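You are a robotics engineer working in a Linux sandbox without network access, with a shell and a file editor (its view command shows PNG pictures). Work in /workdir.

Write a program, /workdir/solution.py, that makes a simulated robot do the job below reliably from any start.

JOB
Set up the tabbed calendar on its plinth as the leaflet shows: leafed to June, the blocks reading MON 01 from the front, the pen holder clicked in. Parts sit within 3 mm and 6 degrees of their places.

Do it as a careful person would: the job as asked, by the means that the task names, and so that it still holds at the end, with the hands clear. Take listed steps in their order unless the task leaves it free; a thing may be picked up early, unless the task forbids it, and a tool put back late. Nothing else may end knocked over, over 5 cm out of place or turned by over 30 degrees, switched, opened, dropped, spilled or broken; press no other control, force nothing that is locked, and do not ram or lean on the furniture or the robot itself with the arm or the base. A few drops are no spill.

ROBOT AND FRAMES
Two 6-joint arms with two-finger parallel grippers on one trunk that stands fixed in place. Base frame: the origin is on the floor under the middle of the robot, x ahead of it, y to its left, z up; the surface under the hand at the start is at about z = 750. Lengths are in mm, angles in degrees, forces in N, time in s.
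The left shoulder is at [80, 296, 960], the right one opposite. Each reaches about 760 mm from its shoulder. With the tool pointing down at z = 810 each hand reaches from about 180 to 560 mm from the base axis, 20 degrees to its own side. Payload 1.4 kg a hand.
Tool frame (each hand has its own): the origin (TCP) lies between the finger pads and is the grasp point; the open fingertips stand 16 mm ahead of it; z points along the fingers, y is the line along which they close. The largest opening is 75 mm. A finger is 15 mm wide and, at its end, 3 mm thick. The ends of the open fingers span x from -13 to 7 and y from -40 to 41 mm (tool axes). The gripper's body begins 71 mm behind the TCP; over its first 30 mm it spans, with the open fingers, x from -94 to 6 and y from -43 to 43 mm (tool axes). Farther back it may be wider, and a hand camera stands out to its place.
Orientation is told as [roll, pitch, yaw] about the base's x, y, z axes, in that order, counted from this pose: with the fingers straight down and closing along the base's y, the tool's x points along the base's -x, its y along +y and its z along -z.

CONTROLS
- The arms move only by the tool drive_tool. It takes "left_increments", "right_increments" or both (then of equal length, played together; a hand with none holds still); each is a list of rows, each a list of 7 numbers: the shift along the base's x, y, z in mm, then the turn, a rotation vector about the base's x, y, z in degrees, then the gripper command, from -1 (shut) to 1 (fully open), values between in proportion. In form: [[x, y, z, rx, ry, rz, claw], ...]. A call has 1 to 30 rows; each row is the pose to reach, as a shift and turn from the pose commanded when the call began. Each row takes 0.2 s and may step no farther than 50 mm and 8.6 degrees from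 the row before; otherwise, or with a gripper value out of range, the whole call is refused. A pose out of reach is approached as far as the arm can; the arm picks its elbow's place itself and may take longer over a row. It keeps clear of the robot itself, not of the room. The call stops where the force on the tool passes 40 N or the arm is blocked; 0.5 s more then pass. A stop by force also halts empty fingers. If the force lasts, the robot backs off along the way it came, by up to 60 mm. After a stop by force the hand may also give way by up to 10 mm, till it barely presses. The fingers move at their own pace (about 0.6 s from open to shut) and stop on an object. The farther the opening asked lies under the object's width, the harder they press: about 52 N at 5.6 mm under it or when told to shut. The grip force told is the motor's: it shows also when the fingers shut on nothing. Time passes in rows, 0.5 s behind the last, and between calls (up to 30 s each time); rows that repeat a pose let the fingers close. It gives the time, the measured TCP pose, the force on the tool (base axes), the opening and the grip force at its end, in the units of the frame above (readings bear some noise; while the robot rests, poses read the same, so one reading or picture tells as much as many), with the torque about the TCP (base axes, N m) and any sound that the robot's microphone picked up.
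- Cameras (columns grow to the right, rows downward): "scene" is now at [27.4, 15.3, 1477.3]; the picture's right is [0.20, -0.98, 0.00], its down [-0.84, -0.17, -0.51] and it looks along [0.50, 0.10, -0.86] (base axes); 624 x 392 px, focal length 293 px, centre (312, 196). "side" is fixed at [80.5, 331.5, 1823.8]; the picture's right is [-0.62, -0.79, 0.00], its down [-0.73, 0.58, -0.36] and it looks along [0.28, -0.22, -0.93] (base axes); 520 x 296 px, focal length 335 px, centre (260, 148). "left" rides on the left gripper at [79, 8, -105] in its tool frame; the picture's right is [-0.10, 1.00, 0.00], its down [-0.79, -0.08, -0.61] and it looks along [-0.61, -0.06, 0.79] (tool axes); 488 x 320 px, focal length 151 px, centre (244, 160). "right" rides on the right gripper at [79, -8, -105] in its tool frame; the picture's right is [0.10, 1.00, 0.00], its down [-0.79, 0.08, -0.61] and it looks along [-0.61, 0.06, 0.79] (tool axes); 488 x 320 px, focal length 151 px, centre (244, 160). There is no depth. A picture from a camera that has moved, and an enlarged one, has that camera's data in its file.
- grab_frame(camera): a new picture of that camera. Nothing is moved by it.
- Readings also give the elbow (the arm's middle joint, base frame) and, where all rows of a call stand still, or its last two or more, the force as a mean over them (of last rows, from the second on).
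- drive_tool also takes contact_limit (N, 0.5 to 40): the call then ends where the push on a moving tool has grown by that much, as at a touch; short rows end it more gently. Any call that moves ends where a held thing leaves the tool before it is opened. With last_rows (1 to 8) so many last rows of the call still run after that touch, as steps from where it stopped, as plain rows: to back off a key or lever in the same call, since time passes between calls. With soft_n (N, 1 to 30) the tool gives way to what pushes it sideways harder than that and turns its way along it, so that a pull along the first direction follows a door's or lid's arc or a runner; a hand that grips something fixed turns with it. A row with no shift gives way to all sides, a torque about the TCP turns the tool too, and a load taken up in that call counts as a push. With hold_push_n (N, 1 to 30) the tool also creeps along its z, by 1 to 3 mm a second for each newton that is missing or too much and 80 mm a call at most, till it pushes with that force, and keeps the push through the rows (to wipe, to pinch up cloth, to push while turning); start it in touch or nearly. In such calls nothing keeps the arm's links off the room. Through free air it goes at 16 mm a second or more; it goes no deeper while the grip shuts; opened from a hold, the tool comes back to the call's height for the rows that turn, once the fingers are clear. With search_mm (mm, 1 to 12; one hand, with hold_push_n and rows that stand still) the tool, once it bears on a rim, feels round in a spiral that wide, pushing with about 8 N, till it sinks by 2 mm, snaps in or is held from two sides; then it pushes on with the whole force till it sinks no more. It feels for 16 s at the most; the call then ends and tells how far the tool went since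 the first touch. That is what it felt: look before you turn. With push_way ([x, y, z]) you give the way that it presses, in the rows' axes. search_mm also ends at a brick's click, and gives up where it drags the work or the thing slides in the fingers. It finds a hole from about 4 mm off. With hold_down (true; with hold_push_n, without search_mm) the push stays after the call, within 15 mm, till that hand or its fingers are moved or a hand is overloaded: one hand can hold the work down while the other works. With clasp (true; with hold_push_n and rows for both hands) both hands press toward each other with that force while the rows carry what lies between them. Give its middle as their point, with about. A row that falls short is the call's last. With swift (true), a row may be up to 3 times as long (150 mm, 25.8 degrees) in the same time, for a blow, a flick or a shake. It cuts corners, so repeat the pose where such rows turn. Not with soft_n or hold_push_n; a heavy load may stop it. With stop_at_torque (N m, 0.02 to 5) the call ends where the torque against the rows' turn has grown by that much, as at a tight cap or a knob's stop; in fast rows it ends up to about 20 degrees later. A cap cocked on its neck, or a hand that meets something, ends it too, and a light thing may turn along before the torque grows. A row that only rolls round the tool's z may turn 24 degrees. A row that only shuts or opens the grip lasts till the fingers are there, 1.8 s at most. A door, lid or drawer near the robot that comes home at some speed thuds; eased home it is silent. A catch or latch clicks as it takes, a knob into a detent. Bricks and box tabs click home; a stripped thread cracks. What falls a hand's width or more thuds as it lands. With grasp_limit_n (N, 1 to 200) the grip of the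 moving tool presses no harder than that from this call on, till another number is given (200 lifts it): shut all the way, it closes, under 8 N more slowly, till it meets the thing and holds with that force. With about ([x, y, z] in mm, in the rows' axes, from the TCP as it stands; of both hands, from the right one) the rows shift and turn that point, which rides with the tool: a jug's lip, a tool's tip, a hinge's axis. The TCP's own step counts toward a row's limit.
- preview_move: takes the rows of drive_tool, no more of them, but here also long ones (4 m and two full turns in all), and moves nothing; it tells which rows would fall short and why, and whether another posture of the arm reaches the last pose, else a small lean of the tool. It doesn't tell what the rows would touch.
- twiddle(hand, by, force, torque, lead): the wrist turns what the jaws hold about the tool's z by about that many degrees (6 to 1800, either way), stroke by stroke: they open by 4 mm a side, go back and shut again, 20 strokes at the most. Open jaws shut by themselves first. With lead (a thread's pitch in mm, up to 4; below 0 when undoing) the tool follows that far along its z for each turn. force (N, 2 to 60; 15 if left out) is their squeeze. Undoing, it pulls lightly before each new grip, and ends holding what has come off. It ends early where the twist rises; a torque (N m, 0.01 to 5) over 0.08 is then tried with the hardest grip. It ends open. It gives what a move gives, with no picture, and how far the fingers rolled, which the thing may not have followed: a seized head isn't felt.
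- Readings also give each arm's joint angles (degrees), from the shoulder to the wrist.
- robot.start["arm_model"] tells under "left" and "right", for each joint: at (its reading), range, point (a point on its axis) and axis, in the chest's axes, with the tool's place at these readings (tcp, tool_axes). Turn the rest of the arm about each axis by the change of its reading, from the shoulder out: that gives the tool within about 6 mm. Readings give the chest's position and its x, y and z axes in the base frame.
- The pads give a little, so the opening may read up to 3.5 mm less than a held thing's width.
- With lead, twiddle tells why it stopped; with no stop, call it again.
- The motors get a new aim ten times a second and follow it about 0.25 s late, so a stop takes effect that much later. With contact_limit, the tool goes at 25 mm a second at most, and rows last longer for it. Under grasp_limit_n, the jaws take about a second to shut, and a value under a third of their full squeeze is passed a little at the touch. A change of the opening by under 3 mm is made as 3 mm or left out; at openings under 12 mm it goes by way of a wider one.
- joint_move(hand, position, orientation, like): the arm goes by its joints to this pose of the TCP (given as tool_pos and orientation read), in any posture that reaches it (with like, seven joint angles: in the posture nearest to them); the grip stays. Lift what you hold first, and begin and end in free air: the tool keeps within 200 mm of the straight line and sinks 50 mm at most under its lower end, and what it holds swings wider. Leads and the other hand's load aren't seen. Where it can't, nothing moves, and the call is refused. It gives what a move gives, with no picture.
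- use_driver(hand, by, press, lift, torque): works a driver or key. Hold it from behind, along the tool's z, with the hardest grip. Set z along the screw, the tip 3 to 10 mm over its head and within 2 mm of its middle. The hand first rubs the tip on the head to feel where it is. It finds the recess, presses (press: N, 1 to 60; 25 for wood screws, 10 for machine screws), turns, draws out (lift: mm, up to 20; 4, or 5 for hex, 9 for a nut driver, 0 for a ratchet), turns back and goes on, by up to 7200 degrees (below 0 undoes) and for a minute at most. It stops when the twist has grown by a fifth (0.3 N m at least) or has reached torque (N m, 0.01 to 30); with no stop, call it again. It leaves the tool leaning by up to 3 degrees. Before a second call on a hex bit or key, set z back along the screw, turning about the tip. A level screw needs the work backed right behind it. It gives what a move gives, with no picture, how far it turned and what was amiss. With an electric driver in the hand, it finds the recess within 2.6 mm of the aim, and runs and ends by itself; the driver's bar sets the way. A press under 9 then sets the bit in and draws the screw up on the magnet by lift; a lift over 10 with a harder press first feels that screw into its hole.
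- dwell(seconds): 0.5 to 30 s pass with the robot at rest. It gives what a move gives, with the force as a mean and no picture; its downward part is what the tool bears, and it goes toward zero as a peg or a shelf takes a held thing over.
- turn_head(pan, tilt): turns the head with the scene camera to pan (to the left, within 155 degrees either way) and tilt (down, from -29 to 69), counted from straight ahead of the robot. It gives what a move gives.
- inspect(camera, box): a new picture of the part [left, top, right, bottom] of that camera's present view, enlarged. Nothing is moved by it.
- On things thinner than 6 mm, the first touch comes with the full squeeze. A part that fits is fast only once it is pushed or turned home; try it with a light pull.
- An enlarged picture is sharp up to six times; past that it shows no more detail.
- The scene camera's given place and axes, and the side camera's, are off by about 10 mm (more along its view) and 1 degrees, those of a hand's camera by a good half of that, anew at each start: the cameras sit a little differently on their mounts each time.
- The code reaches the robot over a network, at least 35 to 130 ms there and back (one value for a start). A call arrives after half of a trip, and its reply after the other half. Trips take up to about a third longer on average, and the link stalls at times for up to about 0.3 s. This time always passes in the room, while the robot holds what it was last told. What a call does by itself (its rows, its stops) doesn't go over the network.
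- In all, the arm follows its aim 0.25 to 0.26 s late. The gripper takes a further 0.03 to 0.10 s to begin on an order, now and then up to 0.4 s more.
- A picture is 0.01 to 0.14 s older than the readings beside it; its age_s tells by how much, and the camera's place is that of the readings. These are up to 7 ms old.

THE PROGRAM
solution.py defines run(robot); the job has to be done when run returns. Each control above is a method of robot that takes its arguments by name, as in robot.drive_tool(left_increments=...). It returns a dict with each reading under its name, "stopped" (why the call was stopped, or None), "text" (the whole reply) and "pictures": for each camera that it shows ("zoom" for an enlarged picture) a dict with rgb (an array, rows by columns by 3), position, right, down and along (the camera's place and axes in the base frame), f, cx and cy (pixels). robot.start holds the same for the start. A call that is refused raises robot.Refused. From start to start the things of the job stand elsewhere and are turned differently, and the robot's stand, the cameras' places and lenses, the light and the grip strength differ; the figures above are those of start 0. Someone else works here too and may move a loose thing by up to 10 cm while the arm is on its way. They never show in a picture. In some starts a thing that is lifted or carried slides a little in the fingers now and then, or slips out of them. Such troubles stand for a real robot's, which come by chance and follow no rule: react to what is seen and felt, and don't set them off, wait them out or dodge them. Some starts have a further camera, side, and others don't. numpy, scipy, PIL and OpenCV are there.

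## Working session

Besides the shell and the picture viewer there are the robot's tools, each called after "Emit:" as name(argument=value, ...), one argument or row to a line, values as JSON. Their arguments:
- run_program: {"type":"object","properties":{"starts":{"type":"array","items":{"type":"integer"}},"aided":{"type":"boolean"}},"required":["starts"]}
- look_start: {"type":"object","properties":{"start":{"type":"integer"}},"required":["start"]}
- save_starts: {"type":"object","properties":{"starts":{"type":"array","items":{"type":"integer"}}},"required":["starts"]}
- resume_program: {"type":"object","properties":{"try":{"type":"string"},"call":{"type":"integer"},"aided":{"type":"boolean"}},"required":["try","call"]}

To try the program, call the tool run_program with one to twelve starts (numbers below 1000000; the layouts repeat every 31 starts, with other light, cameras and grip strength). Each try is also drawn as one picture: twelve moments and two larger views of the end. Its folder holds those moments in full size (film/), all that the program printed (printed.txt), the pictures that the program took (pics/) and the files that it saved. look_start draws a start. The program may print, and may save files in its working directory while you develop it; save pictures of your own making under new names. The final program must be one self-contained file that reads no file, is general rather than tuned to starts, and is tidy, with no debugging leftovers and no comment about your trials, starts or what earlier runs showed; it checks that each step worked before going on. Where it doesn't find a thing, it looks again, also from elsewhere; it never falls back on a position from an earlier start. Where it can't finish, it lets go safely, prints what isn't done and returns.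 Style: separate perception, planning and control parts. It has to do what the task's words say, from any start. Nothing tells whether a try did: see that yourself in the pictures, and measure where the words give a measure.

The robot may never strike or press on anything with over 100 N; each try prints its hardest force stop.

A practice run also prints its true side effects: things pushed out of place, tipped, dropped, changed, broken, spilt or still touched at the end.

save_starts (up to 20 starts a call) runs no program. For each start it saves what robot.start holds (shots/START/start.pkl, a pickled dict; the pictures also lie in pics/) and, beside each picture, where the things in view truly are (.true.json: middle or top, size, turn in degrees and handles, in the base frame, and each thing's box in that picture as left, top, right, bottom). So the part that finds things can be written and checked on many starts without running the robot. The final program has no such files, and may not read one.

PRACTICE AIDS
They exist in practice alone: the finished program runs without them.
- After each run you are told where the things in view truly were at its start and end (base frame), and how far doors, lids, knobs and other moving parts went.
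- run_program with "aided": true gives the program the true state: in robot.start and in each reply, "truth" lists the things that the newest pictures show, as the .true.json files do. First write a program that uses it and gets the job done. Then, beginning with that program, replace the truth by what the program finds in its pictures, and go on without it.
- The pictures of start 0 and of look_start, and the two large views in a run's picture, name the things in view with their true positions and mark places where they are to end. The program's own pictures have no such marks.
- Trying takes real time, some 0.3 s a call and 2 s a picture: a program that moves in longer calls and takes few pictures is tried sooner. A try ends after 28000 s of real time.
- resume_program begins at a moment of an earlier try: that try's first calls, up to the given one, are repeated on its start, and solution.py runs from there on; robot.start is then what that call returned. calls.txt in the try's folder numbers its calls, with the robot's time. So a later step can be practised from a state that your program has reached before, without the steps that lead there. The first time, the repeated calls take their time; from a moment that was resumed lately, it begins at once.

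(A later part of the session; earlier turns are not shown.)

```bash
cd /workdir && cat src/job.py
```

```text
from survey import *
# ======================================================================
# Control: the job, step by step
# ======================================================================
RIB_WIDTH, BOARDS_WIDTH, RINGS_WIDTH = 70.6, 4.0, 11.4
TOUCH_GIVE = 1.2
LOOKOUTS = [[330, 130, 260], [250, -60, 260], [0, -90, 300], [-280, -40, 280]]
TITLES = {"plinth": "plinth", "calendar": "calendar", "rack": "pen rack", "weekday": "weekday block",
          "white": "white cube", "red": "red cube", "holder": "pen holder", "pen": "desk pen"}


class Job:
    def __init__(self, robot):
        self.link, self.layout = Link(robot), Layout()
        self.survey = Survey(Camera(self.link, "scene"), self.layout)
        self.left, self.right = self.arms = [Arm(self.link, name, self.layout) for name in ("left", "right")]
        self.left.other, self.right.other = self.right, self.left
        self.grip, self.move, self.clicked, self.bedded = None, None, False, False
        self.reaches = {}

    # ---- moving and looking round ----

    def park(self):
        for arm in self.arms:
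            arm.park()

    def carry_to(self, arm, name, goal, pace):
        arrived = arm.go(goal, pace)
        need(arm.carries, f"the {TITLES[name]} slipped from the {arm.name} hand")
        need(arrived, f"there is no way for the {TITLES[name]}")

    def cameras(self):
        """The head; then the hands, as they hover over one part of the desk after another."""
        yield self.survey.head
        pad = self.layout["pad"]
        for eye in transform(pad, LOOKOUTS):
            target = np.r_[eye[:2] + 30 * pad[:2, 1], PAD_TOP]
            for arm in sorted(self.arms, key=lambda each: -each.side * eye[1]):
                if arm.calibrated and not arm.carries and arm.go(arm.viewpoint(target, [eye - back * X for back in (0, 40, 80)])):
                    yield arm.camera
                    arm.park()
                    break

    def find(self, name):
        need(any(self.survey.find(name, camera) for camera in self.cameras()), f"the {TITLES[name]} is nowhere to be seen")
        self.park()
        return self.layout[name]

    def get_ready(self):
        """Finds the things, and calibrates both hands on the plinth."""
        need(self.survey.find_desk(), "the desk pad with the plinth is nowhere to be seen")
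        plinth = self.layout["plinth"]
        for name in ("calendar", "rack", "holder", "pen", *BLOCK_SIZES):
            self.survey.find(name, self.survey.head)
        for arm in self.arms:
            arm.calibrate(plinth, self.layout.corners("calendar"))
            arm.park()
        self.left.calibrated = self.right.calibrated = length(difference(self.find("plinth"), plinth)) < 3

    def is_ready(self):
        return all(arm.calibrated for arm in self.arms)

    # ---- the plinth ----

    def plinth_is_handy(self):
        plinth = self.find("plinth")
        return abs(wrap(yaw_of(plinth) - yaw_of(self.layout["pad"]))) <= 8 and can_set_on(self.right, plinth)

    def move_plinth(self):
        plan = plan_plinth_move(self.layout, self.arms)
        need(plan is not None, "there is no room to move the plinth")
        arm, grip, way = plan
        hand, plinth = arm.hand, self.layout["plinth"]
        hand.open_to(FULL_OPENING)
        homeward = unit((hand.chain.points[0] - place_of(plinth)) * [1, 1, 0])
        above = [shifted(plinth @ grip, 60 * Z + back * homeward) for back in (0, 20, 40, 60)]
        need(arm.go(arm.best(above, spare=15)), "the plinth is out of reach")
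        seen = arm.sight(EDGES["plinth"], plinth, 0.6, hidden=self.layout.corners("calendar"))
        need(seen is not None, "the plinth is not where it was")
        arm.close_in(shifted(seen @ grip, 2 * Z), shifted(seen @ grip, 12 * Z))
        hand.lean(-10 * Z, rows=3)
        for force in (10, 200):
            hand.open_to(0, grasp_limit_n=force)
        need(arm.holds(RIB_WIDTH), "the fingers missed the plinth's grooves")
        way = [frame @ grip for frame in way]
        for goals, pace in ((way[:1], 0.3), (way[1:2], 0.3), (way[2:3], 0.3), (way[3:-2], 0.7), (way[-2:-1], 0.4)):
            hand.glide(*goals, pace=pace)
            need(arm.holds(RIB_WIDTH), "the plinth slipped from the fingers")
            hand.settle(goals[-1], within=np.full(6, 2.5), tries=3)
        hand.glide(way[-1], pace=0.1, learn=False)
        hand.lean(-10 * Z, rows=3)
        arm.let_go(FULL_OPENING, 70)
        self.layout.note("plinth", way[-1] @ inverse(grip))

    # ---- step 1: the calendar into the grooves ----

    def measure_calendar(self):
        """The standing calendar's pose in the plinth's frame."""
        if not self.survey.inspect_calendar():
            self.find("plinth")
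            need(self.survey.inspect_calendar(), "the calendar is not to be seen on its plinth")
        return self.layout.on_plinth("calendar")

    def calendar_stands(self):
        return self.layout.bases.get("calendar") == "plinth" and in_grooves(self.measure_calendar())

    def stand_calendar(self):
        """Goes on from wherever the calendar is: on the desk, in a hand, or askew on the plinth."""
        if self.layout.bases.get("calendar") == "plinth":
            self.take_by_rings(self.layout["calendar"], RING_LOOKS[1:])
            return self.set_in_grooves()
        plinth = self.find("plinth")
        if not self.right.carries:
            if not self.left.carries:
                self.lift_calendar()
            self.hand_over()
        self.swing_open()
        self.carry_to(self.right, "calendar", shifted(plinth @ SETTING @ self.grip, 45 * Z), 0.5)
        self.set_in_grooves()

    def lift_calendar(self):
        """Takes the lying calendar by its lower edge. That is raised before the fingers shut, lest they squeeze it out."""
        arm, hand, lying = self.left, self.left.hand, self.find("calendar")
        self.survey.learn_print()
        looks = [lying @ pose(rx(20) @ rz(yaw) @ TOOL_DOWN, [-30, -150, 150]) for yaw in (60, 90, 30)]
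        need(arm.go(arm.best(looks)), "the calendar is out of reach")
        lying = arm.sight(self.survey.front, lying, 0.7, slack=10)
        need(lying is not None, "the calendar is not where it was")
        posture = arm.best(FOOT_POSTURES, lambda each: [lying @ at for at in foot_approach(*each)],
                           opening=FOOT_OPENING, ignore=("calendar", "riser", "desk"), spare=8, gap=9)
        need(posture is not None, "the calendar's lower edge is out of reach")
        ready, before, grip, raised, *lift = foot_approach(*posture)
        hand.open_to(FOOT_OPENING)
        need(arm.go(lying @ ready), "the calendar is out of reach")
        lying = arm.sight(self.survey.front, lying, 0.45)
        need(lying is not None, "the calendar is not where it was")
        arm.close_in(lying @ grip, lying @ before, within=2)
        hand.open_to(FOOT_OPENING - 19)
        hand.glide(lying @ raised, pace=0.25)
        hand.open_to(0, grasp_limit_n=200)
        hand.glide(*[lying @ at for at in lift], pace=0.4)
        need(arm.holds(BOARDS_WIDTH), "the left hand missed the calendar")
        self.grip = foot_grip(posture[0])
        self.layout.note_taken("calendar")
        arm.carry(balls_of("calendar", self.grip))

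    def take_by_rings(self, calendar, looks):
        arm, hand = self.right, self.right.hand
        hand.open_to(50)
        for look, slack in zip(looks, (10, 4)):
            need(arm.go(calendar @ look), "the calendar's rings are out of reach")
            calendar = arm.sight(self.survey.front, calendar, 0.5, slack)
            need(calendar is not None, "the right hand can't see the calendar")
        hand.glide(*[calendar @ at for at in RING_APPROACH[:-1]], pace=0.6)
        arm.close_in(calendar @ ring_grip(), calendar @ RING_APPROACH[-1])
        grip = inverse(calendar) @ hand.pose
        hand.open_to(0, grasp_limit_n=200)
        need(arm.holds(RINGS_WIDTH), "the right hand missed the calendar's rings")
        self.grip = grip
        self.layout.note_taken("calendar")
        arm.carry(tent_balls(grip))

    def hand_over(self):
        """Passes the calendar to the right hand."""
        left, right = self.arms
        offers = (each for each in handover_poses() if right.merit(
            [each @ at for at in (*RING_LOOKS, *RING_APPROACH, ring_grip())], 50, ("other arm",), spare=8) >= 1)
        offer = left.best(offers, lambda each: [each @ self.grip], spare=8)
        need(offer is not None, "there is no room to pass the calendar over")
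        self.carry_to(left, "calendar", offer @ self.grip, 0.6)
        left.hand.settle(offer @ self.grip, within=np.full(6, 3.0), tries=2)
        self.take_by_rings(left.hand.pose @ inverse(self.grip), RING_LOOKS)
        left.let_go(40, 70)
        left.park()

    def swing_open(self):
        """Holds the calendar face up, so that its back board swings out, and sees how it has turned in the fingers.

        The hinge holds that board only while it is tipped little farther than it will stand.
        """
        arm, hand = self.right, self.right.hand
        if tilt_of(hand.pose @ inverse(self.grip)) > 42:
            self.carry_to(arm, "calendar", arm.best(each @ self.grip for each in handover_poses()), 0.5)
        seen = self.survey.head.sight(self.survey.front, hand.pose @ inverse(self.grip), (6, 6, 4, 5, 5, 3), 0.5)
        if seen is not None:
            self.grip = pose(inverse(seen) @ hand.pose, place_of(self.grip))
            arm.load = tent_balls(self.grip)

    def set_in_grooves(self):
        """Lowers the calendar step by step while the left hand watches it, and lets it go."""
        left, right = self.arms
        hand, plinth, height = right.hand, self.layout["plinth"], 25
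        left.hand.open_to(0)
        eyes = transform(plinth, [[-240, -170, 190], [-260, -150, 220], [-200, -200, 220]])
        need(left.go(left.viewpoint(transform(plinth, [-30, 10, 45]), eyes)), "the left hand can't get a view")
        for _ in range(8):
            goal = shifted(plinth @ SETTING @ self.grip, height * Z)
            hand.glide(goal, pace=0.2)
            hand.settle(goal, transform(inverse(self.grip), [0, FOOT, -40]), (0.8, 0.8, 1.5, 0.8, 0.5, 0.5), tries=5)
            need(right.carries, "the calendar slipped from the right hand")
            seen, spread = self.survey.watch_calendar(left.camera, hand.pose @ inverse(self.grip))
            need(seen is not None, "the left hand can't see the calendar over the plinth")
            self.grip = inverse(plinth @ seen) @ hand.pose
            if spread < SPREAD - 0.4:
                hand.glide(shifted(hand.pose, 30 * Z), pace=0.3)
                raise Trouble("the calendar's back board has swung in")
            lowered = shifted(seen, -height * Z)
            if height == 3 and setting_error(lowered, CALENDAR_WAIST) < 1.6 and in_grooves(lowered):
                break
            height = 3 if height <= 12 and setting_error(lowered, CALENDAR_FEET) < 3 else 12
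        hand.glide(shifted(plinth @ SETTING @ self.grip, -1.5 * Z), pace=0.08, learn=False)
        right.let_go(34)
        self.layout.note("calendar", plinth @ SETTING)

    # ---- step 2: leafing ----

    def shows_june(self):
        self.measure_calendar()
        return self.survey.month == JUNE

    def turn_leaf(self):
        """Lifts the front leaf by its tab and lets it fall behind; the right hand takes the tabs on the right."""
        month, calendar = self.survey.month, self.layout["calendar"]
        need(month < JUNE, "the calendar is leafed past June")
        arm = self.left if month % 2 else self.right
        posture = arm.best(LEAF_POSTURES, lambda each: [calendar @ at for at in leaf_stroke(month, each)],
                           opening=0, ignore=("calendar",), spare=8, gap=9)
        need(posture is not None, "a tab is out of reach")
        ready, beside, behind, *over, away = leaf_stroke(month, posture)
        calendar = self.come_to_calendar(arm, ready)
        arm.close_in(calendar @ behind, calendar @ beside, within=1.5)
        arm.hand.glide(*[calendar @ at for at in over])
        arm.hand.glide(calendar @ away)

    def come_to_calendar(self, arm, ready):
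        """Takes the shut fingers to this pose in the calendar's frame. Gives the calendar's pose as seen from there."""
        arm.hand.open_to(0)
        need(arm.go(self.layout["calendar"] @ ready), "there is no way to the calendar")
        calendar = arm.sight(self.survey.front, self.layout["calendar"], 0.45)
        need(calendar is not None, f"the {arm.name} hand can't see the calendar")
        return calendar

    def calendar_is_centred(self):
        calendar = self.measure_calendar()
        return in_grooves(calendar) and length(calendar_miss(calendar)) < (2.2 if self.clicked else 1.6)

    def nudge_calendar(self):
        """Pushes the calendar toward its place with a fingertip. A push that falls short tells how far the next has to reach."""
        calendar, miss = self.layout["calendar"], calendar_miss(self.layout.on_plinth("calendar"))
        way = max((X, -X, Y), key=lambda each: each @ miss)
        need(way @ miss > 0.8, "the calendar can't be pushed toward its place")
        for arm in self.arms if way[0] > 0 else self.arms[::-1]:
            touch = arm.best(nudge_touches(way), lambda each: [calendar @ at for at in nudge_stroke(each, way)],
                             opening=0, ignore=("calendar",), spare=10, gap=5)
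            if touch is not None:
                break
        need(touch is not None, "the calendar's edge is out of reach")
        hand, along, push = arm.hand, self.layout["plinth"][:3, :3] @ way, (arm.name, *way)
        calendar = self.come_to_calendar(arm, nudge_stroke(touch, way)[0])
        ready, before, touching = (calendar @ at for at in nudge_stroke(touch, way))
        need(hand.glide(before, pace=0.5), f"the {arm.name} hand was held up")
        hand.settle(before)
        reached = hand.creep(touching, along, self.reaches.get(push, along @ transform(touching, FINGERTIP) + way @ miss + 0.8))
        hand.glide(before, ready, pace=0.5)
        self.park()
        self.reaches[push] = reached + way @ calendar_miss(self.measure_calendar())

    # ---- steps 3 to 5: the blocks, the holder and the pen ----

    def is_seated(self, name):
        self.find("plinth")
        if any(arm.carries for arm in self.arms):
            return False
        self.find(name)
        return sits_in_seat(name, self.layout.on_plinth(name)) and (name != "holder" or self.clicked)

    def seat(self, name):
        """Takes a small part, unless a hand has it already, and brings it to its seat or to a stop on the way.

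        A holder that is in its hole is only pressed on: a pull would lift the plinth.
        """
        if name == "holder" and self.layout.socket_of(name) == "plinth":
            return self.bed_holder()
        if not any(arm.carries for arm in self.arms):
            self.move = (plan_block_move if name in BLOCK_SIZES else plan_rod_move)(self.layout, self.arms[::-1], name)
            need(self.move is not None, f"the {TITLES[name]} is out of reach")
            self.survey.remember_desk(name)
            if not self.grasp(self.move):
                return self.move.arm.back_off()
            self.lift(self.move)
        put = {"holder": self.plug_in, "pen": self.put_in_holder}.get(name, self.put_in_pocket)
        (put if self.move.base == "plinth" else self.set_down)(self.move)
        self.leave(self.move)

    def grasp(self, move):
        """Shuts the fingers on a part. Tells False, with the part's pose put right, if it lies otherwise than was thought."""
        arm, hand, name, grip = move.arm, move.arm.hand, move.name, move.grip
        guess, up = self.layout[name], hover_for(name) * Z
        hand.open_to(opening_for(name, grip, move.spare))
        above = shifted(twisted(guess, move.twist) @ grip, up)
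        need(arm.go(above), f"there is no way to the {TITLES[name]}")
        seen = self.survey.sight_part(arm.camera, name)
        if seen is None and arm.go(above @ offset(z=-40)):
            seen = self.survey.sight_part(arm.camera, name)
        need(seen is not None, f"the {TITLES[name]} is not where it was")
        if name in ROD_SIZES:
            seen = pose(axes_from(seen[:3, 2], guess[:3, 1]), place_of(seen))
        if (np.abs(difference(seen, guess)) > [15, 15, 10, 15, 15, 15]).any():
            self.layout.note(name, seen)
            return False
        goal = twisted(seen, move.twist) @ grip
        arm.close_in(goal, shifted(goal, 0.55 * (up - up @ goal[:3, 1] * goal[:3, 1])), within=1.5)
        if has_fallen(name, seen):
            hand.press(shifted(goal, -3 * Z), -1.5 * Z)
        hand.open_to(0, grasp_limit_n=200)
        need(arm.holds(opening_for(name, grip) - 1, 4), f"the fingers missed the {TITLES[name]}")
        return True

    def lift(self, move):
        arm, name = move.arm, move.name
        arm.hand.glide(shifted(arm.hand.pose, hover_for(name) * Z), pace=0.3)
        need(arm.holds(opening_for(name, move.grip) - 2, 3.5), f"the {TITLES[name]} slipped from the fingers")
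        self.layout.note_taken(name)
        arm.carry(balls_of(name, move.grip, 10))
        self.grip = move.grip
        self.measure_grip(move)

    def measure_grip(self, move):
        """Tells whether the held part shows where it was, or near it."""
        grip = move.arm.camera.measure_grip(EDGES[move.name], self.grip)
        self.grip = self.grip if grip is None else grip
        return grip is not None

    def bring(self, move, near):
        """Brings the held part to rest in this pose near its place. Gives the pose of its base as the hand sees it."""
        arm, hand, name = move.arm, move.arm.hand, move.name
        base = self.layout[move.base]
        above = shifted(base @ move.end @ self.grip, hover_for(name) * Z)
        self.carry_to(arm, name, above, 0.7)
        hand.settle(above, within=np.full(6, 2.0), tries=2)
        need(self.measure_grip(move), f"the {TITLES[name]} is not to be seen in the hand")
        foot = place_of(inverse(self.grip))
        if move.base == "plinth":
            base = self.survey.sight_plinth_past(arm.camera, name, hand.pose @ inverse(self.grip), base, (4, 4, 1.5, 0.7, 0.7, 1.2))
            need(base is not None, "the plinth is not where it was")
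            hand.glide(shifted(base @ near @ self.grip, 4 * Z), pace=0.25)
            hand.settle(shifted(base @ near @ self.grip, 4 * Z), foot, tries=3)
            nearer = self.survey.sight_plinth_past(arm.camera, name, hand.pose @ inverse(self.grip), base, (1, 1, 0.5, 0.3, 0.3, 0.4))
            base = base if nearer is None else nearer
        hand.glide(base @ near @ self.grip, pace=0.25)
        hand.settle(base @ near @ self.grip, foot)
        return base

    def set_down(self, move):
        hand, base = move.arm.hand, self.bring(move, shifted(move.end, 7 * Z))
        hand.glide(base @ move.end @ self.grip, pace=0.06, learn=False)
        hand.press(shifted(base @ move.end @ self.grip, -2 * Z), -1.5 * Z)

    def put_in_holder(self, move):
        """The pen's tip enters along the line of sight, so that an error in distance does no harm.

        It goes on down in a loose grip, which does not lever the holder.
        """
        hand, sight = move.arm.hand, -unit(transform(self.grip, place_of(move.arm.camera.mount)))
        before, entered, sunk = (move.end @ offset(*BORE_DEPTH * Z + step) for step in (-13 * sight, 1.5 * sight, -15 * Z))
        base = self.bring(move, before)
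        hand.glide(base @ entered @ self.grip, pace=0.06, learn=False)
        hand.settle(base @ entered @ self.grip, place_of(inverse(self.grip)), (1.2, 1.2, 3, 2, 2, 3), tries=2)
        hand.glide(base @ sunk @ self.grip, pace=0.06, learn=False)
        self.measure_grip(move)
        if (np.abs(difference(hand.pose @ inverse(self.grip), base @ sunk)[:3]) > 7).any():
            self.lift_off(move, 35)
            raise Trouble("the desk pen missed its holder")
        hand.open_to(0, grasp_limit_n=3)
        hand.glide(base @ move.end @ self.grip, pace=0.06, learn=False)
        hand.press(base @ move.end @ self.grip, -1.5 * Z)

    def feel_for_seat(self, move, base):
        """Dips the part's lowest corner into its seat, draws it against the walls there and sets it upright.

        Gives the way drawn, and how far the part rose meanwhile.
        """
        hand, way = move.arm.hand, base[:3, :3] @ drawing_way(move.dips[0])
        dipped, drawn, upright = (base @ frame @ self.grip for frame in move.dips[0][1:])
        hand.press(dipped, -1.5 * Z, rows=4)
        touch = lowest_height(move.name, hand.pose @ inverse(self.grip))
        hand.press(drawn, 3 * way - 1.5 * Z, rows=5)
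        hand.press(upright, 1.5 * way - 3 * Z, rows=4)
        return way, lowest_height(move.name, hand.pose @ inverse(self.grip)) - touch

    def lift_off(self, move, height):
        """Lifts a part that missed its seat; the next try draws it another way."""
        move.dips = move.dips[1:] + move.dips[:1]
        move.arm.hand.relax()
        move.arm.hand.glide(shifted(move.arm.hand.pose, height * Z), pace=0.3)

    def put_in_pocket(self, move):
        hand = move.arm.hand
        way, rise = self.feel_for_seat(move, self.bring(move, move.dips[0][0]))
        if rise > 1.5:
            self.lift_off(move, hover_for(move.name))
            raise Trouble(f"the {TITLES[move.name]} did not sink into its pocket")
        middle = shifted(hand.pose, -2.2 * way)
        hand.relax()
        hand.glide(shifted(middle, 1.5 * Z), learn=False)
        hand.press(middle, -1.5 * Z)

    def touch_plinth(self, move, near):
        """Sets the holder down on the plinth's top from this pose, and lifts it again.

        Gives the plinth's pose, put right along the line of sight, where the camera tells it least well.
        """
        hand, base = move.arm.hand, self.bring(move, near)
        hand.press(shifted(base @ near @ self.grip, -12 * Z), -1.5 * Z, rows=5)
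        held = hand.pose @ inverse(self.grip)
        rise = lowest_height(move.name, inverse(base) @ held) + TOUCH_GIVE
        base = slid_along_sight(held, move.arm.camera.pose, rise) @ inverse(held) @ base
        hand.glide(base @ near @ self.grip, pace=0.25, learn=False)
        return base

    def plug_in(self, move):
        hand, over = move.arm.hand, move.dips[0][0]
        base = self.touch_plinth(move, shifted(over, -9 * drawing_way(move.dips[0])))
        over, seen = (base @ frame @ self.grip for frame in (shifted(over, -2.5 * Z), move.end))
        hand.glide(over, pace=0.25)
        hand.settle(over, place_of(inverse(self.grip)))
        self.link.sounds = ""
        way, _ = self.feel_for_seat(move, base)
        felt = pose(seen, [*(place_of(hand.pose) - 0.7 * way)[:2], seen[2, 3]])
        hand.press(felt, -7 * Z, rows=3)
        if "snap" not in self.link.sounds and hand.pose[2, 3] > felt[2, 3] + 0.62 * PEG_LENGTH:
            self.lift_off(move, 25)
            stayed = self.survey.sight_plinth_past(move.arm.camera, move.name, hand.pose @ inverse(self.grip), base, (3, 3, 3, 0.7, 0.7, 1))
            need(stayed is None or stayed[2, 3] > base[2, 3] + 6, "the pen holder did not sink into its hole")
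            hand.press(felt, -7 * Z, rows=10)
        for force in range(11, 24, 4):
            if "snap" in self.link.sounds or not hand.press(felt, -force * Z):
                break
        self.clicked = "snap" in self.link.sounds

    def holder_is_upright(self):
        return self.bedded and tilt_of(self.find("holder")) < 1.1

    def bed_holder(self):
        """Bears down on the holder's rim with shut fingers and rocks it, so that its collar comes to lie flat."""
        plan = plan_bedding(self.layout, self.arms[::-1])
        need(plan is not None, "the pen holder's top is out of reach")
        arm, touch = plan
        hand = arm.hand
        hand.open_to(0)
        need(arm.go(shifted(self.layout["holder"] @ touch, 40 * Z)), "there is no way to the pen holder")
        seen = self.survey.sight_part(arm.camera, "holder")
        need(seen is not None, "the plinth is not where it was")
        goal = seen @ touch
        arm.close_in(shifted(goal, 5 * Z), shifted(goal, 14 * Z))
        hand.press(goal, -5 * Z, rows=3)
        need(hand.pose[2, 3] > goal[2, 3] - 8, "the fingers missed the pen holder's rim")
        self.bedded = all(hand.press(goal, rz(yaw_of(seen)) @ force, rows=2) for force in bedding_forces(touch))
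        self.clicked = "snap" in self.link.sounds
        arm.let_go(0, 40)

    def leave(self, move):
        arm, hand = move.arm, move.arm.hand
        hand.relax()
        hand.open_to(opening_for(move.name, move.grip, LEAVING_SPARE if move.name in BLOCK_SIZES else 20))
        arm.load = arm.load[:0]
        hand.glide(shifted(hand.pose, hover_for(move.name) * Z), pace=0.3)
        self.layout.note(move.name, self.layout[move.base] @ move.end)

    # ---- the whole ----

    def achieve(self, is_done, attempt, tries):
        """Makes attempts till a look shows that the step is done. Tells whether it is."""
        for remaining in range(tries, -1, -1):
            try:
                self.park()
                if is_done():
                    return True
                if remaining:
                    attempt()
            except (Trouble, self.link.robot.Refused) as trouble:
                print(f"Trouble: {trouble}.")
                for arm in self.arms:
                    arm.back_off()
        return False

    def do(self):
        """Takes the steps in their order, then goes over them once more. Gives what is not done."""
        for arm in self.arms:
            arm.hand.swing(arm.rest)
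        steps = {"finding the things": (self.is_ready, self.get_ready, 3),
                 "standing the calendar in the grooves": (self.calendar_stands, self.stand_calendar, 6),
                 "leafing to June": (self.shows_june, self.turn_leaf, 11),
                 "centring the calendar": (self.calendar_is_centred, self.nudge_calendar, 7),
                 **{f"seating the {TITLES[name]}": (partial(self.is_seated, name), partial(self.seat, name), 7) for name in SEATS}}
        titles = list(steps)
        preparations = {titles[1]: (self.plinth_is_handy, self.move_plinth, 4), titles[-1]: (self.holder_is_upright, self.bed_holder, 3)}
        for k, title in enumerate(titles):
            if title in preparations:
                self.achieve(*preparations[title])
            done = self.achieve(*steps[title])
            if not done and (k < 3 or any(arm.carries for arm in self.arms) or "holder" in title and not self.clicked):
                return titles[k:]
        return [title for title in titles[2:] if not self.achieve(*steps[title][:2], 2)]

    def withdraw(self):
        """Puts down what the hands still carry, and takes them clear."""
        for arm in self.arms:
            if arm.carries:
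                arm.put_down(transform(self.layout["pad"], [[x, y, 0] for y in (60, 0, -60) for x in range(-300, 400, 50)]))
        self.park()


def run(robot):
    job = Job(robot)
    undone = job.do()
    job.withdraw()
    print("Not done: " + "; ".join(undone) + "." if undone else "The calendar is set up.")
```

```bash
cd /workdir && cat src/plans.py
```

```text
from room import *
# ======================================================================
# Planning: where things stand, and how the hands take and move them
# ======================================================================


class Layout(Room):
    """The poses of the things on the desk, kept together with the room that they take up."""

    def __init__(self):
        super().__init__()
        self.poses, self.bases = {}, {}

    def __getitem__(self, name):
        return self.poses[name]

    def note(self, name, frame):
        """Notes a thing's pose; what stands on it moves along."""
        riders = {each: frame @ inverse(self[name]) @ self[each] for each, base in self.bases.items() if base == name}
        self.poses[name] = frame
        self.put(name, frame, *SHAPES[name])
        if name in SEATS:
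            self.bases[name] = self.base_under(frame)
        elif name == "calendar" and tilt_of(frame) > 45:
            self.bases[name] = "plinth"
            self.add(name, frame @ BACK_BOARD, BACK_BOARD_BOX)
        elif name == "calendar":
            self.bases[name] = "pad"
            self.put("riser", frame, *SHAPES["riser"])
        for each, moved in riders.items():
            self.note(each, moved)

    def note_taken(self, name):
        self.remove(name)
        self.bases.pop(name, None)

    def base_under(self, frame):
        for base in {"plinth", "rack"} & self.poses.keys():
            if (np.abs(place_of(inverse(self[base]) @ frame)) < np.subtract(SHAPES[base][0][1], 5))[:2].all():
                return base
        return "pad"

    def socket_of(self, name):
        """The rack or the plinth, if this is a rod that stands in its hole there; else None."""
        base = self.bases.get(name)
        if (name, base) not in SOCKETS:
            return None
        local = inverse(self[base] @ SOCKETS[name, base][0]) @ self[name]
        return base if length(local[:2, 3]) < 5 and tilt_of(local) < 15 else None

    def on_plinth(self, name):
        """A thing's pose in the plinth's frame."""
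        return inverse(self["plinth"]) @ self[name]

    def corners(self, *names):
        """The corners of each box of these things."""
        return [transform(frame, box_corners(-half, half)) for name in names for frame, half in self.groups.get(name, ())]

    def seat(self, name):
        return self["plinth"] @ SEATS[name]

    def note_pad(self, frame):
        """Also closes the desk round the pad: the leaflet behind it, and the odds and ends beside it."""
        self.poses["pad"] = frame
        self.put("desk", frame, ([-1500, -900, -700], [1500, 900, 0]))
        self.put("surroundings", frame, ([-1500, 205, 0], [1500, 900, 40]), ([500, -170, 0], [1500, 900, 45]),
                 ([-900, -70, 0], [-650, 900, 325]))
        self.put("leaflet", frame @ offset(0, 175, -5) @ pose(rx(-25)), ([-220, 0, 0], [270, 200, 340]))


def balls_of(name, grip, spacing=20):
    """A thing as balls in the tool frame, when the tool has this pose in the thing's frame."""
    return moved_balls(inverse(grip), np.concatenate([surface_balls(*box, spacing) for box in SHAPES[name]]))


def tent_balls(grip):
    """The same for the calendar with its back board swung out."""
    return np.r_[balls_of("calendar", grip), moved_balls(inverse(grip) @ BACK_BOARD, surface_balls(*BACK_BOARD_BOX, 20))]


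def tip_at(rotation, place):
    return pose(rotation, place - rotation @ FINGERTIP)


FOOT_OPENING = 58.0
FOOT_POSTURES = [(slant, dip) for dip in (30, 35, 39, 43) for slant in (32, 24)]


def foot_grip(slant, dip=0.0):
    """The left hand on the calendar's lower edge, coming so many degrees from its left and from above."""
    return tip_at(rz(25 - slant) @ rx(-dip) @ rz(-25) @ axes_from(Y, -Z), np.array([-80, FOOT + 19, -4.4]))


def foot_approach(slant, dip):
    """From the front, till the lower finger is under the edge that overhangs the riser; then up."""
    under = shifted(foot_grip(slant, dip), [0, -3 - 0.1 * dip, -23.5]) @ offset(y=-FOOT_OPENING / 2)
    steps = ((-45, 60), (-28, 0), (0, 0), (11, 32), (15, 70), (15, 145))
    return [shifted(under, way * rz(-slant) @ Y + up * Z) for way, up in steps]


def ring_grip(x=22.0, y=-2.0, z=-1.0, slant=57.0, lean=35.0):
    """The right hand on the calendar's rings, coming from the right; x, y and z place its fingertips."""
    return tip_at(rx(lean) @ rz(-slant) @ axes_from(-Y, Z), np.array([x, y, z]))


RING_LOOKS = (ring_grip(20, -50, -3, 15, 85) @ offset(z=-150), ring_grip(125, -60, 85, 50))
RING_APPROACH = (ring_grip(55, 35, 60, 50), ring_grip(38, 40, 20), ring_grip(22, 25))


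def handover_poses():
    """Poses of the calendar in which the left hand may offer it."""
    for roll, height, y, x, yaw in itertools.product((20, 35), (960, 1000), (50, 0, 100), (460, 420, 380), (-130, -140, -120)):
        yield pose(rz(yaw) @ ry(roll), [x, y, height]) @ offset(y=85)


def leaf_pose(month, posture, angle, beside=0.0):
    """The shut fingers behind a month's tab, in the standing calendar's frame, with its leaf at this angle."""
    side = 1 - 2 * (month % 2)
    yaw, pitch = (np.interp(angle, (5, 80), ends) for ends in zip(*posture))
    rotation = STANDING[:3, :3].T @ axes_from(rz(-side * yaw) @ ry(-side * pitch) @ X * -side, side * Z)
    touch = [np.interp(angle, (0, 50, 90, 166), values)
             for values in ((4.5, 4.5, -22, -23), (0, 5 * side, 5 * side, 0), (-4, -4, -2, -2))]
    tab = rx(-angle) @ [side * (TAB_END - 1 + beside), tab_corners(month)[:, 1].mean(), 2]
    return pose(rotation, tab - rotation @ touch)


def leaf_stroke(month, posture):
    """The hand's poses for turning one leaf: ready, beside the tab, behind it, over the top and away."""
    behind = np.degrees(10 / tab_corners(month)[:, 1].mean())
    steps = [(22, 45), (behind, 28), *((angle, 0) for angle in np.r_[behind, 4:198:8]), (180, 45)]
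    return [leaf_pose(month, posture, *step) for step in steps]


# How far the fingers point back and down: at the tab, and over the top.
LEAF_POSTURES = [((yaw, pitch), (top, 15)) for top in (30, 41, 19, 52) for pitch in (22, 29, 36) for yaw in (35, 45, 25, 15)]


def nudge_touches(way):
    """Poses of the shut fingers, in the standing calendar's frame, that touch it for a push along way."""
    spot = transform(STANDING, [-way[0] * HALF_WIDTH, -122, -1] if way[0] else [0, -150, FRONT_FACE])
    for pitch, yaw, side in itertools.product((25, 35, 45, 55), (0, 15, -15, 30, -30), [-way[0]] if way[0] else (1, -1)):
        sine, cosine = np.sin(np.radians(pitch)), np.cos(np.radians(pitch))
        rotation = axes_from(cosine * rz(yaw) @ way - sine * Z, side * Z)
        yield inverse(STANDING) @ tip_at(rotation, spot - 3 * sine * way)


def nudge_stroke(touch, way):
    """The hand's poses for such a push: ready, before the touch, and touching."""
    along = STANDING[:3, :3].T @ np.array([way, Z]).T
    return [shifted(touch, along @ step) for step in ((-55, 40), (-8, 0), (0, 0))]


def rib_grip(way, lean):
    """A fingertip in each of the plinth's grooves."""
    depth = RECESS_DEPTH - 8 * np.sin(np.radians(abs(lean)))
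    return tip_at(ry(lean) @ rz(way) @ TOOL_DOWN, GROOVES.mean(0) * Y - depth * Z)


RIB_GRIPS = [rib_grip(way, lean) for lean in (0, 9, -9, 16, -16) for way in (0, 180)]


def can_set_on(arm, plinth):
    """Whether this arm has the reach to stand the calendar on a plinth in this pose."""
    return arm.hand.room_at(shifted(plinth @ SETTING @ ring_grip(), 45 * Z)) > 10


def plinth_ways(layout, setter):
    """Ways to turn the plinth toward the robot and bring it within the setter's reach, as lists of its poses.

    The fuller turns come first. It is turned where it stands if there is room, else drawn from under the
    calendar and turned in the air.
    """
    start, pad = layout["plinth"], layout["pad"]
    body = balls_of("plinth", np.eye(4))
    askew = abs(wrap(yaw_of(start) - yaw_of(pad)))

    def free(frames):
        return all(min(layout.gaps(moved_balls(frame, body), ("plinth", "desk")).values()) > 6 for frame in frames)

    def raised(frame):
        """Up, and toward the robot where nothing stands in the way."""
        rises = ([shifted(frame, share * (62 * Z - back * pad[:3, 1])) for share in (0.1, 0.4, 0.7, 1)] for back in (35, 15, 0))
        return next(filter(free, rises), [None])[-1]

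    slides = (shifted(start, right * pad[:3, 0]) for right in range(0, 70, 10))
    slid = next((frame for frame in slides if raised(frame) is not None), None)
    rise = None if slid is None else [shifted(start, 6 * Z), shifted(slid, 6 * Z), raised(slid)]
    for short, y, x, sign in itertools.product((0, 5, 20, 45, 80), (25, 5, -15, -40), (37, 15, 60), (1, -1)):
        end = pad @ pose(rz(sign * short), [x, y, PLINTH_TOP - PAD_TOP])
        if short < max(askew - 4, 1) and can_set_on(setter, end) and free([end]):
            low = [shifted(nudged(start, share * difference(end, start)), 6 * Z) for share in np.linspace(0, 1, 7)]
            if free(low[1:]):
                yield [*low, end]
            angle, above = wrap(yaw_of(end) - yaw_of(start)), raised(end)
            for whole in (angle, angle - 360 * np.sign(angle)) if rise and above is not None else ():
                turning = [pose(rz(yaw_of(start) + part), transform(pad, [35, min(y - 25, -15), 80])) for part in np.linspace(0, whole, 9)]
                yield [*rise, *turning, above, shifted(end, 6 * Z), end]


def plan_plinth_move(layout, arms):
    """The arm, its grip and the plinth's poses on the way, or None."""
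    def suits(arm, grip, frames):
        return arm.merit([frame @ grip for frame in frames], FULL_OPENING, ("plinth",), spare=3, gap=5) >= 1

    start = layout["plinth"]
    holds = [(arm, grip) for grip in RIB_GRIPS for arm in arms if suits(arm, grip, [start, shifted(start, 25 * Z)])]
    return next(((arm, grip, way) for way in plinth_ways(layout, arms[1]) for arm, grip in holds if suits(arm, grip, way[::-1])), None)


# Leafing draws the calendar to the left and to the front, so it is set down a little to the right and behind.
SETTING = offset(2.6, 0.6) @ STANDING
CALENDAR_FEET = np.array([[x, FOOT, -3] for x in (-70, 70)] + [transform(BACK_BOARD, [0, FOOT - HINGE[1], -3])])
CALENDAR_WAIST = np.array([[x, FOOT / 2, 0] for x in (-50, 50)])


def setting_error(calendar, points):
    """How far (mm) these points of the calendar are from where it is to be set, given its pose in the plinth's frame."""
    return float(np.linalg.norm(transform(calendar, points) - transform(SETTING, points), axis=1).max())


def calendar_miss(calendar):
    """The shift that takes the calendar's middle to its place, given its pose in the plinth's frame."""
    return (transform(STANDING, CALENDAR_WAIST) - transform(calendar, CALENDAR_WAIST)).mean(0) * [1, 1, 0]


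def in_grooves(calendar):
    misses = transform(calendar, CALENDAR_FEET) - transform(STANDING, CALENDAR_FEET)
    return bool(((misses > [-7, -6, -5]) & (misses < [7, 6, 3.3])).all())


LOW_THINGS = ("desk", "plinth", "rack", *BLOCK_SIZES)
BLOCK_GRIPS = [tip_at(axes_from(z, y), 1.5 * z) for axis in np.eye(3) for y in (axis, -axis)
               for z in turn(np.outer(range(0, 360, 15), y)) @ np.roll(axis, 1)]
BLOCK_TWISTS = [pose(rx(lean) @ rz(yaw), abs(lean) / 2.5 * Z) for lean in (0, 15, -15) for yaw in (0, 14, -14, 28, -28)]
BLOCK_STOPS = [pose(lying, 15 * Z) for lying in (np.eye(3), rx(90), rx(-90), ry(90), ry(-90))]
TAKING_SPARE, LEAVING_SPARE = 16.0, 6.0


def hover_for(name):
    return 70.0 if name == "pen" else 45.0


def opening_for(name, grip, spare=0.0):
    return min(float(np.abs(grip[:3, 1]) @ PART_SIZES[name]) + spare, FULL_OPENING)


def grip_merit(pilot, name, frame, grip, spare):
    """As Pilot.merit, for taking or leaving a small part in this pose; an upright hand counts for more."""
    goal = frame @ grip
    tilt = angle_between(goal[:3, 2], -Z)
    if tilt > (52 if name in BLOCK_SIZES else 77) or abs(goal[2, 1]) > 0.45:
        return -9.0
    opening = opening_for(name, grip, spare)
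    merit = pilot.merit([goal, shifted(goal, hover_for(name) * Z)], opening, (name, *LOW_THINGS), spare=22, gap=18)
    if merit > 0:
        merit = min(merit, pilot.clearance(pilot.hand.joints_for(goal), opening, (name,)) / 4)
    return merit * (1 - tilt / 200)


class Move:
    """How a small part is taken and where it goes.

    grip is the hand's pose in the part's frame, once the part is turned by twist where it stands:
    a round part is only thought so, a block is turned by the closing fingers. These come to it
    opened by spare more than its width. The part ends at the pose end in the frame of base, which
    is the plinth or the pad. dips lists the ways in which it can be felt into its seat.
    """

    def __init__(self, name, arm, grip, twist, spare, base, end, dips=()):
        self.name, self.arm, self.grip, self.twist, self.spare = name, arm, grip, twist, spare
        self.base, self.end, self.dips = base, end, list(dips)


def twisted(frame, twist):
    return shifted(twist @ pose(frame), place_of(frame))


def resting_poses(layout, name, stances):
    """Poses in which a part may be put down on the pad for a new grip, in one of these stances after the other."""
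    spots = transform(layout["pad"], [[x, y, 0] for x in range(-350, 400, 40) for y in range(-110, 60, 40)])
    radius = 75 if name == "pen" else 62
    free = [spot for spot in spots if min(layout.gaps(np.array([[*spot + 15 * Z, radius]]), (name, "desk")).values()) > 0]
    free.sort(key=lambda spot: length(spot - place_of(layout[name])) + 0.5 * abs(spot[0] - 400))
    for stance, spot, yaw in itertools.product(stances, free[:7:3], range(0, 360, 30)):
        yield pose(rz(yaw), spot) @ stance


def dip_poses(name, end, way):
    """A part's poses, in the plinth's frame, for feeling it into its seat by drawing it this way.

    It is tilted so that its foremost corner is lowest: over the seat, dipped in, drawn against the walls, and set upright.
    """
    if name in BLOCK_SIZES:
        corner, slope, above = BLOCK_SIZES[name] / 2 * (way - Z), 4.3 / BLOCK_SIZES[name] * way, 0
    else:
        corner, slope, above = PEG_RADIUS * way, 0.26 * way, PEG_LENGTH / 2 + 0.5
    tilted, home = turn(np.degrees(np.cross(Z, slope))), place_of(end) + corner + above * Z
    return [pose(rotation @ end[:3, :3], home + ahead * unit(way) + up * Z - rotation @ corner)
            for rotation, ahead, up in ((tilted, -7, 11), (tilted, -7, 0.5), (tilted, 5, 0), (np.eye(3), 3.5, 0))]


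def drawing_way(dip):
    return unit((place_of(dip[2]) - place_of(dip[1])) * [1, 1, 0])


def lowest_height(name, frame):
    if name == "holder":
        return float(frame[2, 3] - PEG_RADIUS * length(frame[:2, 2]))
    return float(transform(frame, box_corners(*SHAPES[name][0]))[:, 2].min())


def plan_dips(layout, arm, name, end, grip):
    """The ways in which a part can be felt into its seat in this grip. The holder is held best across the pads."""
    across = unit((end @ grip)[:3, 1] * [1, 1, 0])
    across *= -np.sign(across @ [-0.3, 1, 0])
    ways = np.array([[-1, -1, 0], [1, -1, 0], [-1, 1, 0], [1, 1, 0]]) if name in BLOCK_SIZES else [
        rz(angle) @ across for angle in (0, 180, 90, -90)]
    for dip in (dip_poses(name, end, way) for way in ways):
        if all(grip_merit(arm, name, layout["plinth"] @ frame, grip, 0) > 0.2 for frame in dip[1:3]):
            yield dip


def in_a_pocket(frame):
    return any(length(place_of(frame) - place_of(SEATS[name])) < 5 for name in POCKETS)


def plan_block_move(layout, arms, name):
    """A block's next move: into its pocket, or onto the pad where no one grip does for both ends."""
    def usable(frame, holds, spare, least):
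        merits = {(arm, k): grip_merit(arm, name, frame, BLOCK_GRIPS[k], spare) for arm, k in holds}
        return {hold: merit for hold, merit in merits.items() if merit > least}

    def shared(first, second):
        return max((hold for hold in first if hold in second), key=lambda hold: min(first[hold], second[hold]), default=None)

    every = list(itertools.product(arms, range(len(BLOCK_GRIPS))))
    seating = usable(layout.seat(name), every, LEAVING_SPARE, 0)
    seating = {(arm, k): merit for (arm, k), merit in seating.items()
               if any(plan_dips(layout, arm, name, SEATS[name], BLOCK_GRIPS[k]))}
    pocketed = in_a_pocket(layout.on_plinth(name))
    takes = [(twist, TAKING_SPARE + 0.4 * length(rotvec_of(twist))) for twist in (BLOCK_TWISTS[:1] if pocketed else BLOCK_TWISTS)]
    for least, (twist, spare) in itertools.product((0.35, 0.0), [*takes, (np.eye(4), LEAVING_SPARE)]):
        end = {hold: merit for hold, merit in seating.items() if merit > least}
        start = end and usable(twisted(layout[name], twist), every, spare, least)
        if hold := shared(start, end):
            arm, grip = hold[0], BLOCK_GRIPS[hold[1]]
            return Move(name, arm, grip, twist, spare, "plinth", SEATS[name], plan_dips(layout, arm, name, SEATS[name], grip))
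        for stop in resting_poses(layout, name, BLOCK_STOPS[:3] if name == "weekday" else BLOCK_STOPS) if start else ():
            hold = shared(start, usable(stop, start, TAKING_SPARE, least))
            if hold and (pocketed or tilt_of(layout[name]) - tilt_of(stop) > 45 or usable(stop, end, TAKING_SPARE, least)):
                return Move(name, hold[0], BLOCK_GRIPS[hold[1]], twist, spare, "pad", inverse(layout["pad"]) @ stop)
    return None


def has_fallen(name, frame):
    return name in ROD_SIZES and tilt_of(frame) > 45


def upright_rod_grips(name):
    turns = [ry(tilt) @ TOOL_DOWN for tilt in (0, -8, -15, -22, -30, -37, -45, 15, 30, 45)]
    return [pose(each, {"holder": 33, "pen": 92}[name] * Z - each @ [-4, 0, 4]) for each in turns]


def fallen_rod_grips(name):
    """Grips whose fingertips stop just short of what the rod lies on. The holder is also taken by its ends."""
    heights, depth = {"holder": ((33, 45), 7.5), "pen": ((85, 115, 45), 3.0)}[name]
    grips = [tip_at(ry(side * tilt) @ TOOL_DOWN, height * Z - side * (depth - 8 * abs(np.cos(np.radians(tilt)))) * X)
             for height in heights for tilt in (50, 60, 75, 90, 110, 130) for side in (-1, 1)]
    return grips + [tip_at(axes_from(X, side * Z), 28 * Z + depth * X) for side in (-1, 1) if name == "holder"]


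def plan_rod_move(layout, arms, name):
    """The next move of the holder or the pen. An upright hand sees and holds them best.

    A fallen holder is stood up on the pad first. Where no one grip does for both ends, a rod is laid down anew.
    """
    def usable(frame, holds, least=0.0):
        """For each hold that will do, its best twists with their merits."""
        twists = [pose(turn(angle * frame[:3, 2])) for angle in range(0, 360, 15)]
        merits = {(arm, k): np.array([grip_merit(arm, name, twisted(frame, twist), grips[k], spare) for twist in twists])
                  for arm, k in holds}
        return {hold: [(twists[i], each[i]) for i in np.argsort(-each)[:6] if each[i] > least]
                for hold, each in merits.items() if each.max() > least}

    def moves_to(base, frame):
        options = []
        for (arm, k), ends in usable(frame, start).items():
            twist, first = start[arm, k][0]
            for last, second in ends:
                move = Move(name, arm, grips[k], twist, spare, base, inverse(layout[base]) @ twisted(frame, last))
                options.append((min(first, second, 0.4) + tilt_of(move.end @ move.grip) / 150, move))
        return [move for _, move in sorted(options, key=lambda each: -each[0])]

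    fallen = has_fallen(name, layout[name])
    grips, spare = (fallen_rod_grips(name), 13) if fallen else (upright_rod_grips(name), 24)
    every = list(itertools.product(arms, range(len(grips))))
    start = usable(layout[name], every)
    stand = next(resting_poses(layout, name, [np.eye(4)]), None) if fallen and name == "holder" else None
    base, goal = ("plinth", layout.seat(name)) if stand is None else ("pad", stand)
    for move in moves_to(base, goal):
        plugged = (name, base) == ("holder", "plinth")
        move.dips = list(plan_dips(layout, move.arm, name, move.end, move.grip)) if plugged else []
        if move.dips or not plugged:
            return move
    ends = usable(goal, every, 0.25) if fallen and start else {}
    stops = [(max(each[0][1] for each in found.values()), stop) for stop in resting_poses(layout, name, STANCES[name][:1])
             if (found := usable(stop, ends))]
    return next((move for _, stop in sorted(stops, key=lambda each: -each[0]) for move in moves_to("pad", stop)), None)


def plan_bedding(layout, arms):
    """An arm, and the pose in the holder's frame in which its shut fingertips lie across the rim; or None."""
    for arm in arms:
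        touches = (pose(rz(yaw)) @ tip_at(TOOL_DOWN, RIM) for yaw in range(0, 360, 20))
        touch = arm.best(touches, lambda each: [shifted(layout["holder"] @ each, up * Z) for up in (0, 40)],
                         opening=0, ignore=("holder",), spare=25)
        if touch is not None and arm.hand.room_at(layout["holder"] @ touch) > 14:
            return arm, touch
    return None


def bedding_forces(touch):
    """The forces on the rim, in the holder's frame. Their line circles the collar's middle, but never leaves the collar."""
    line = unit(PEG_LENGTH * Z - transform(touch, FINGERTIP))
    rocking = [26 * line + rz(angle) @ X * (3 - angle / 400) for angle in range(0, 720, 90)]
    return [12 * line, 20 * line, 26 * line, *rocking, 26 * line, 12 * line, 0 * line]


def sits_in_seat(name, frame):
    """Whether a part, given in the plinth's frame, is where it belongs. The pen leans as it will."""
    shift, angle = {"holder": (5, 3.5), "pen": (6, 9)}.get(name, (3.2, 6.5))
    turned = length(rotvec_of(frame)) if name in BLOCK_SIZES else tilt_of(frame)
    return length(place_of(frame) - place_of(SEATS[name])) < shift and turned < angle
```

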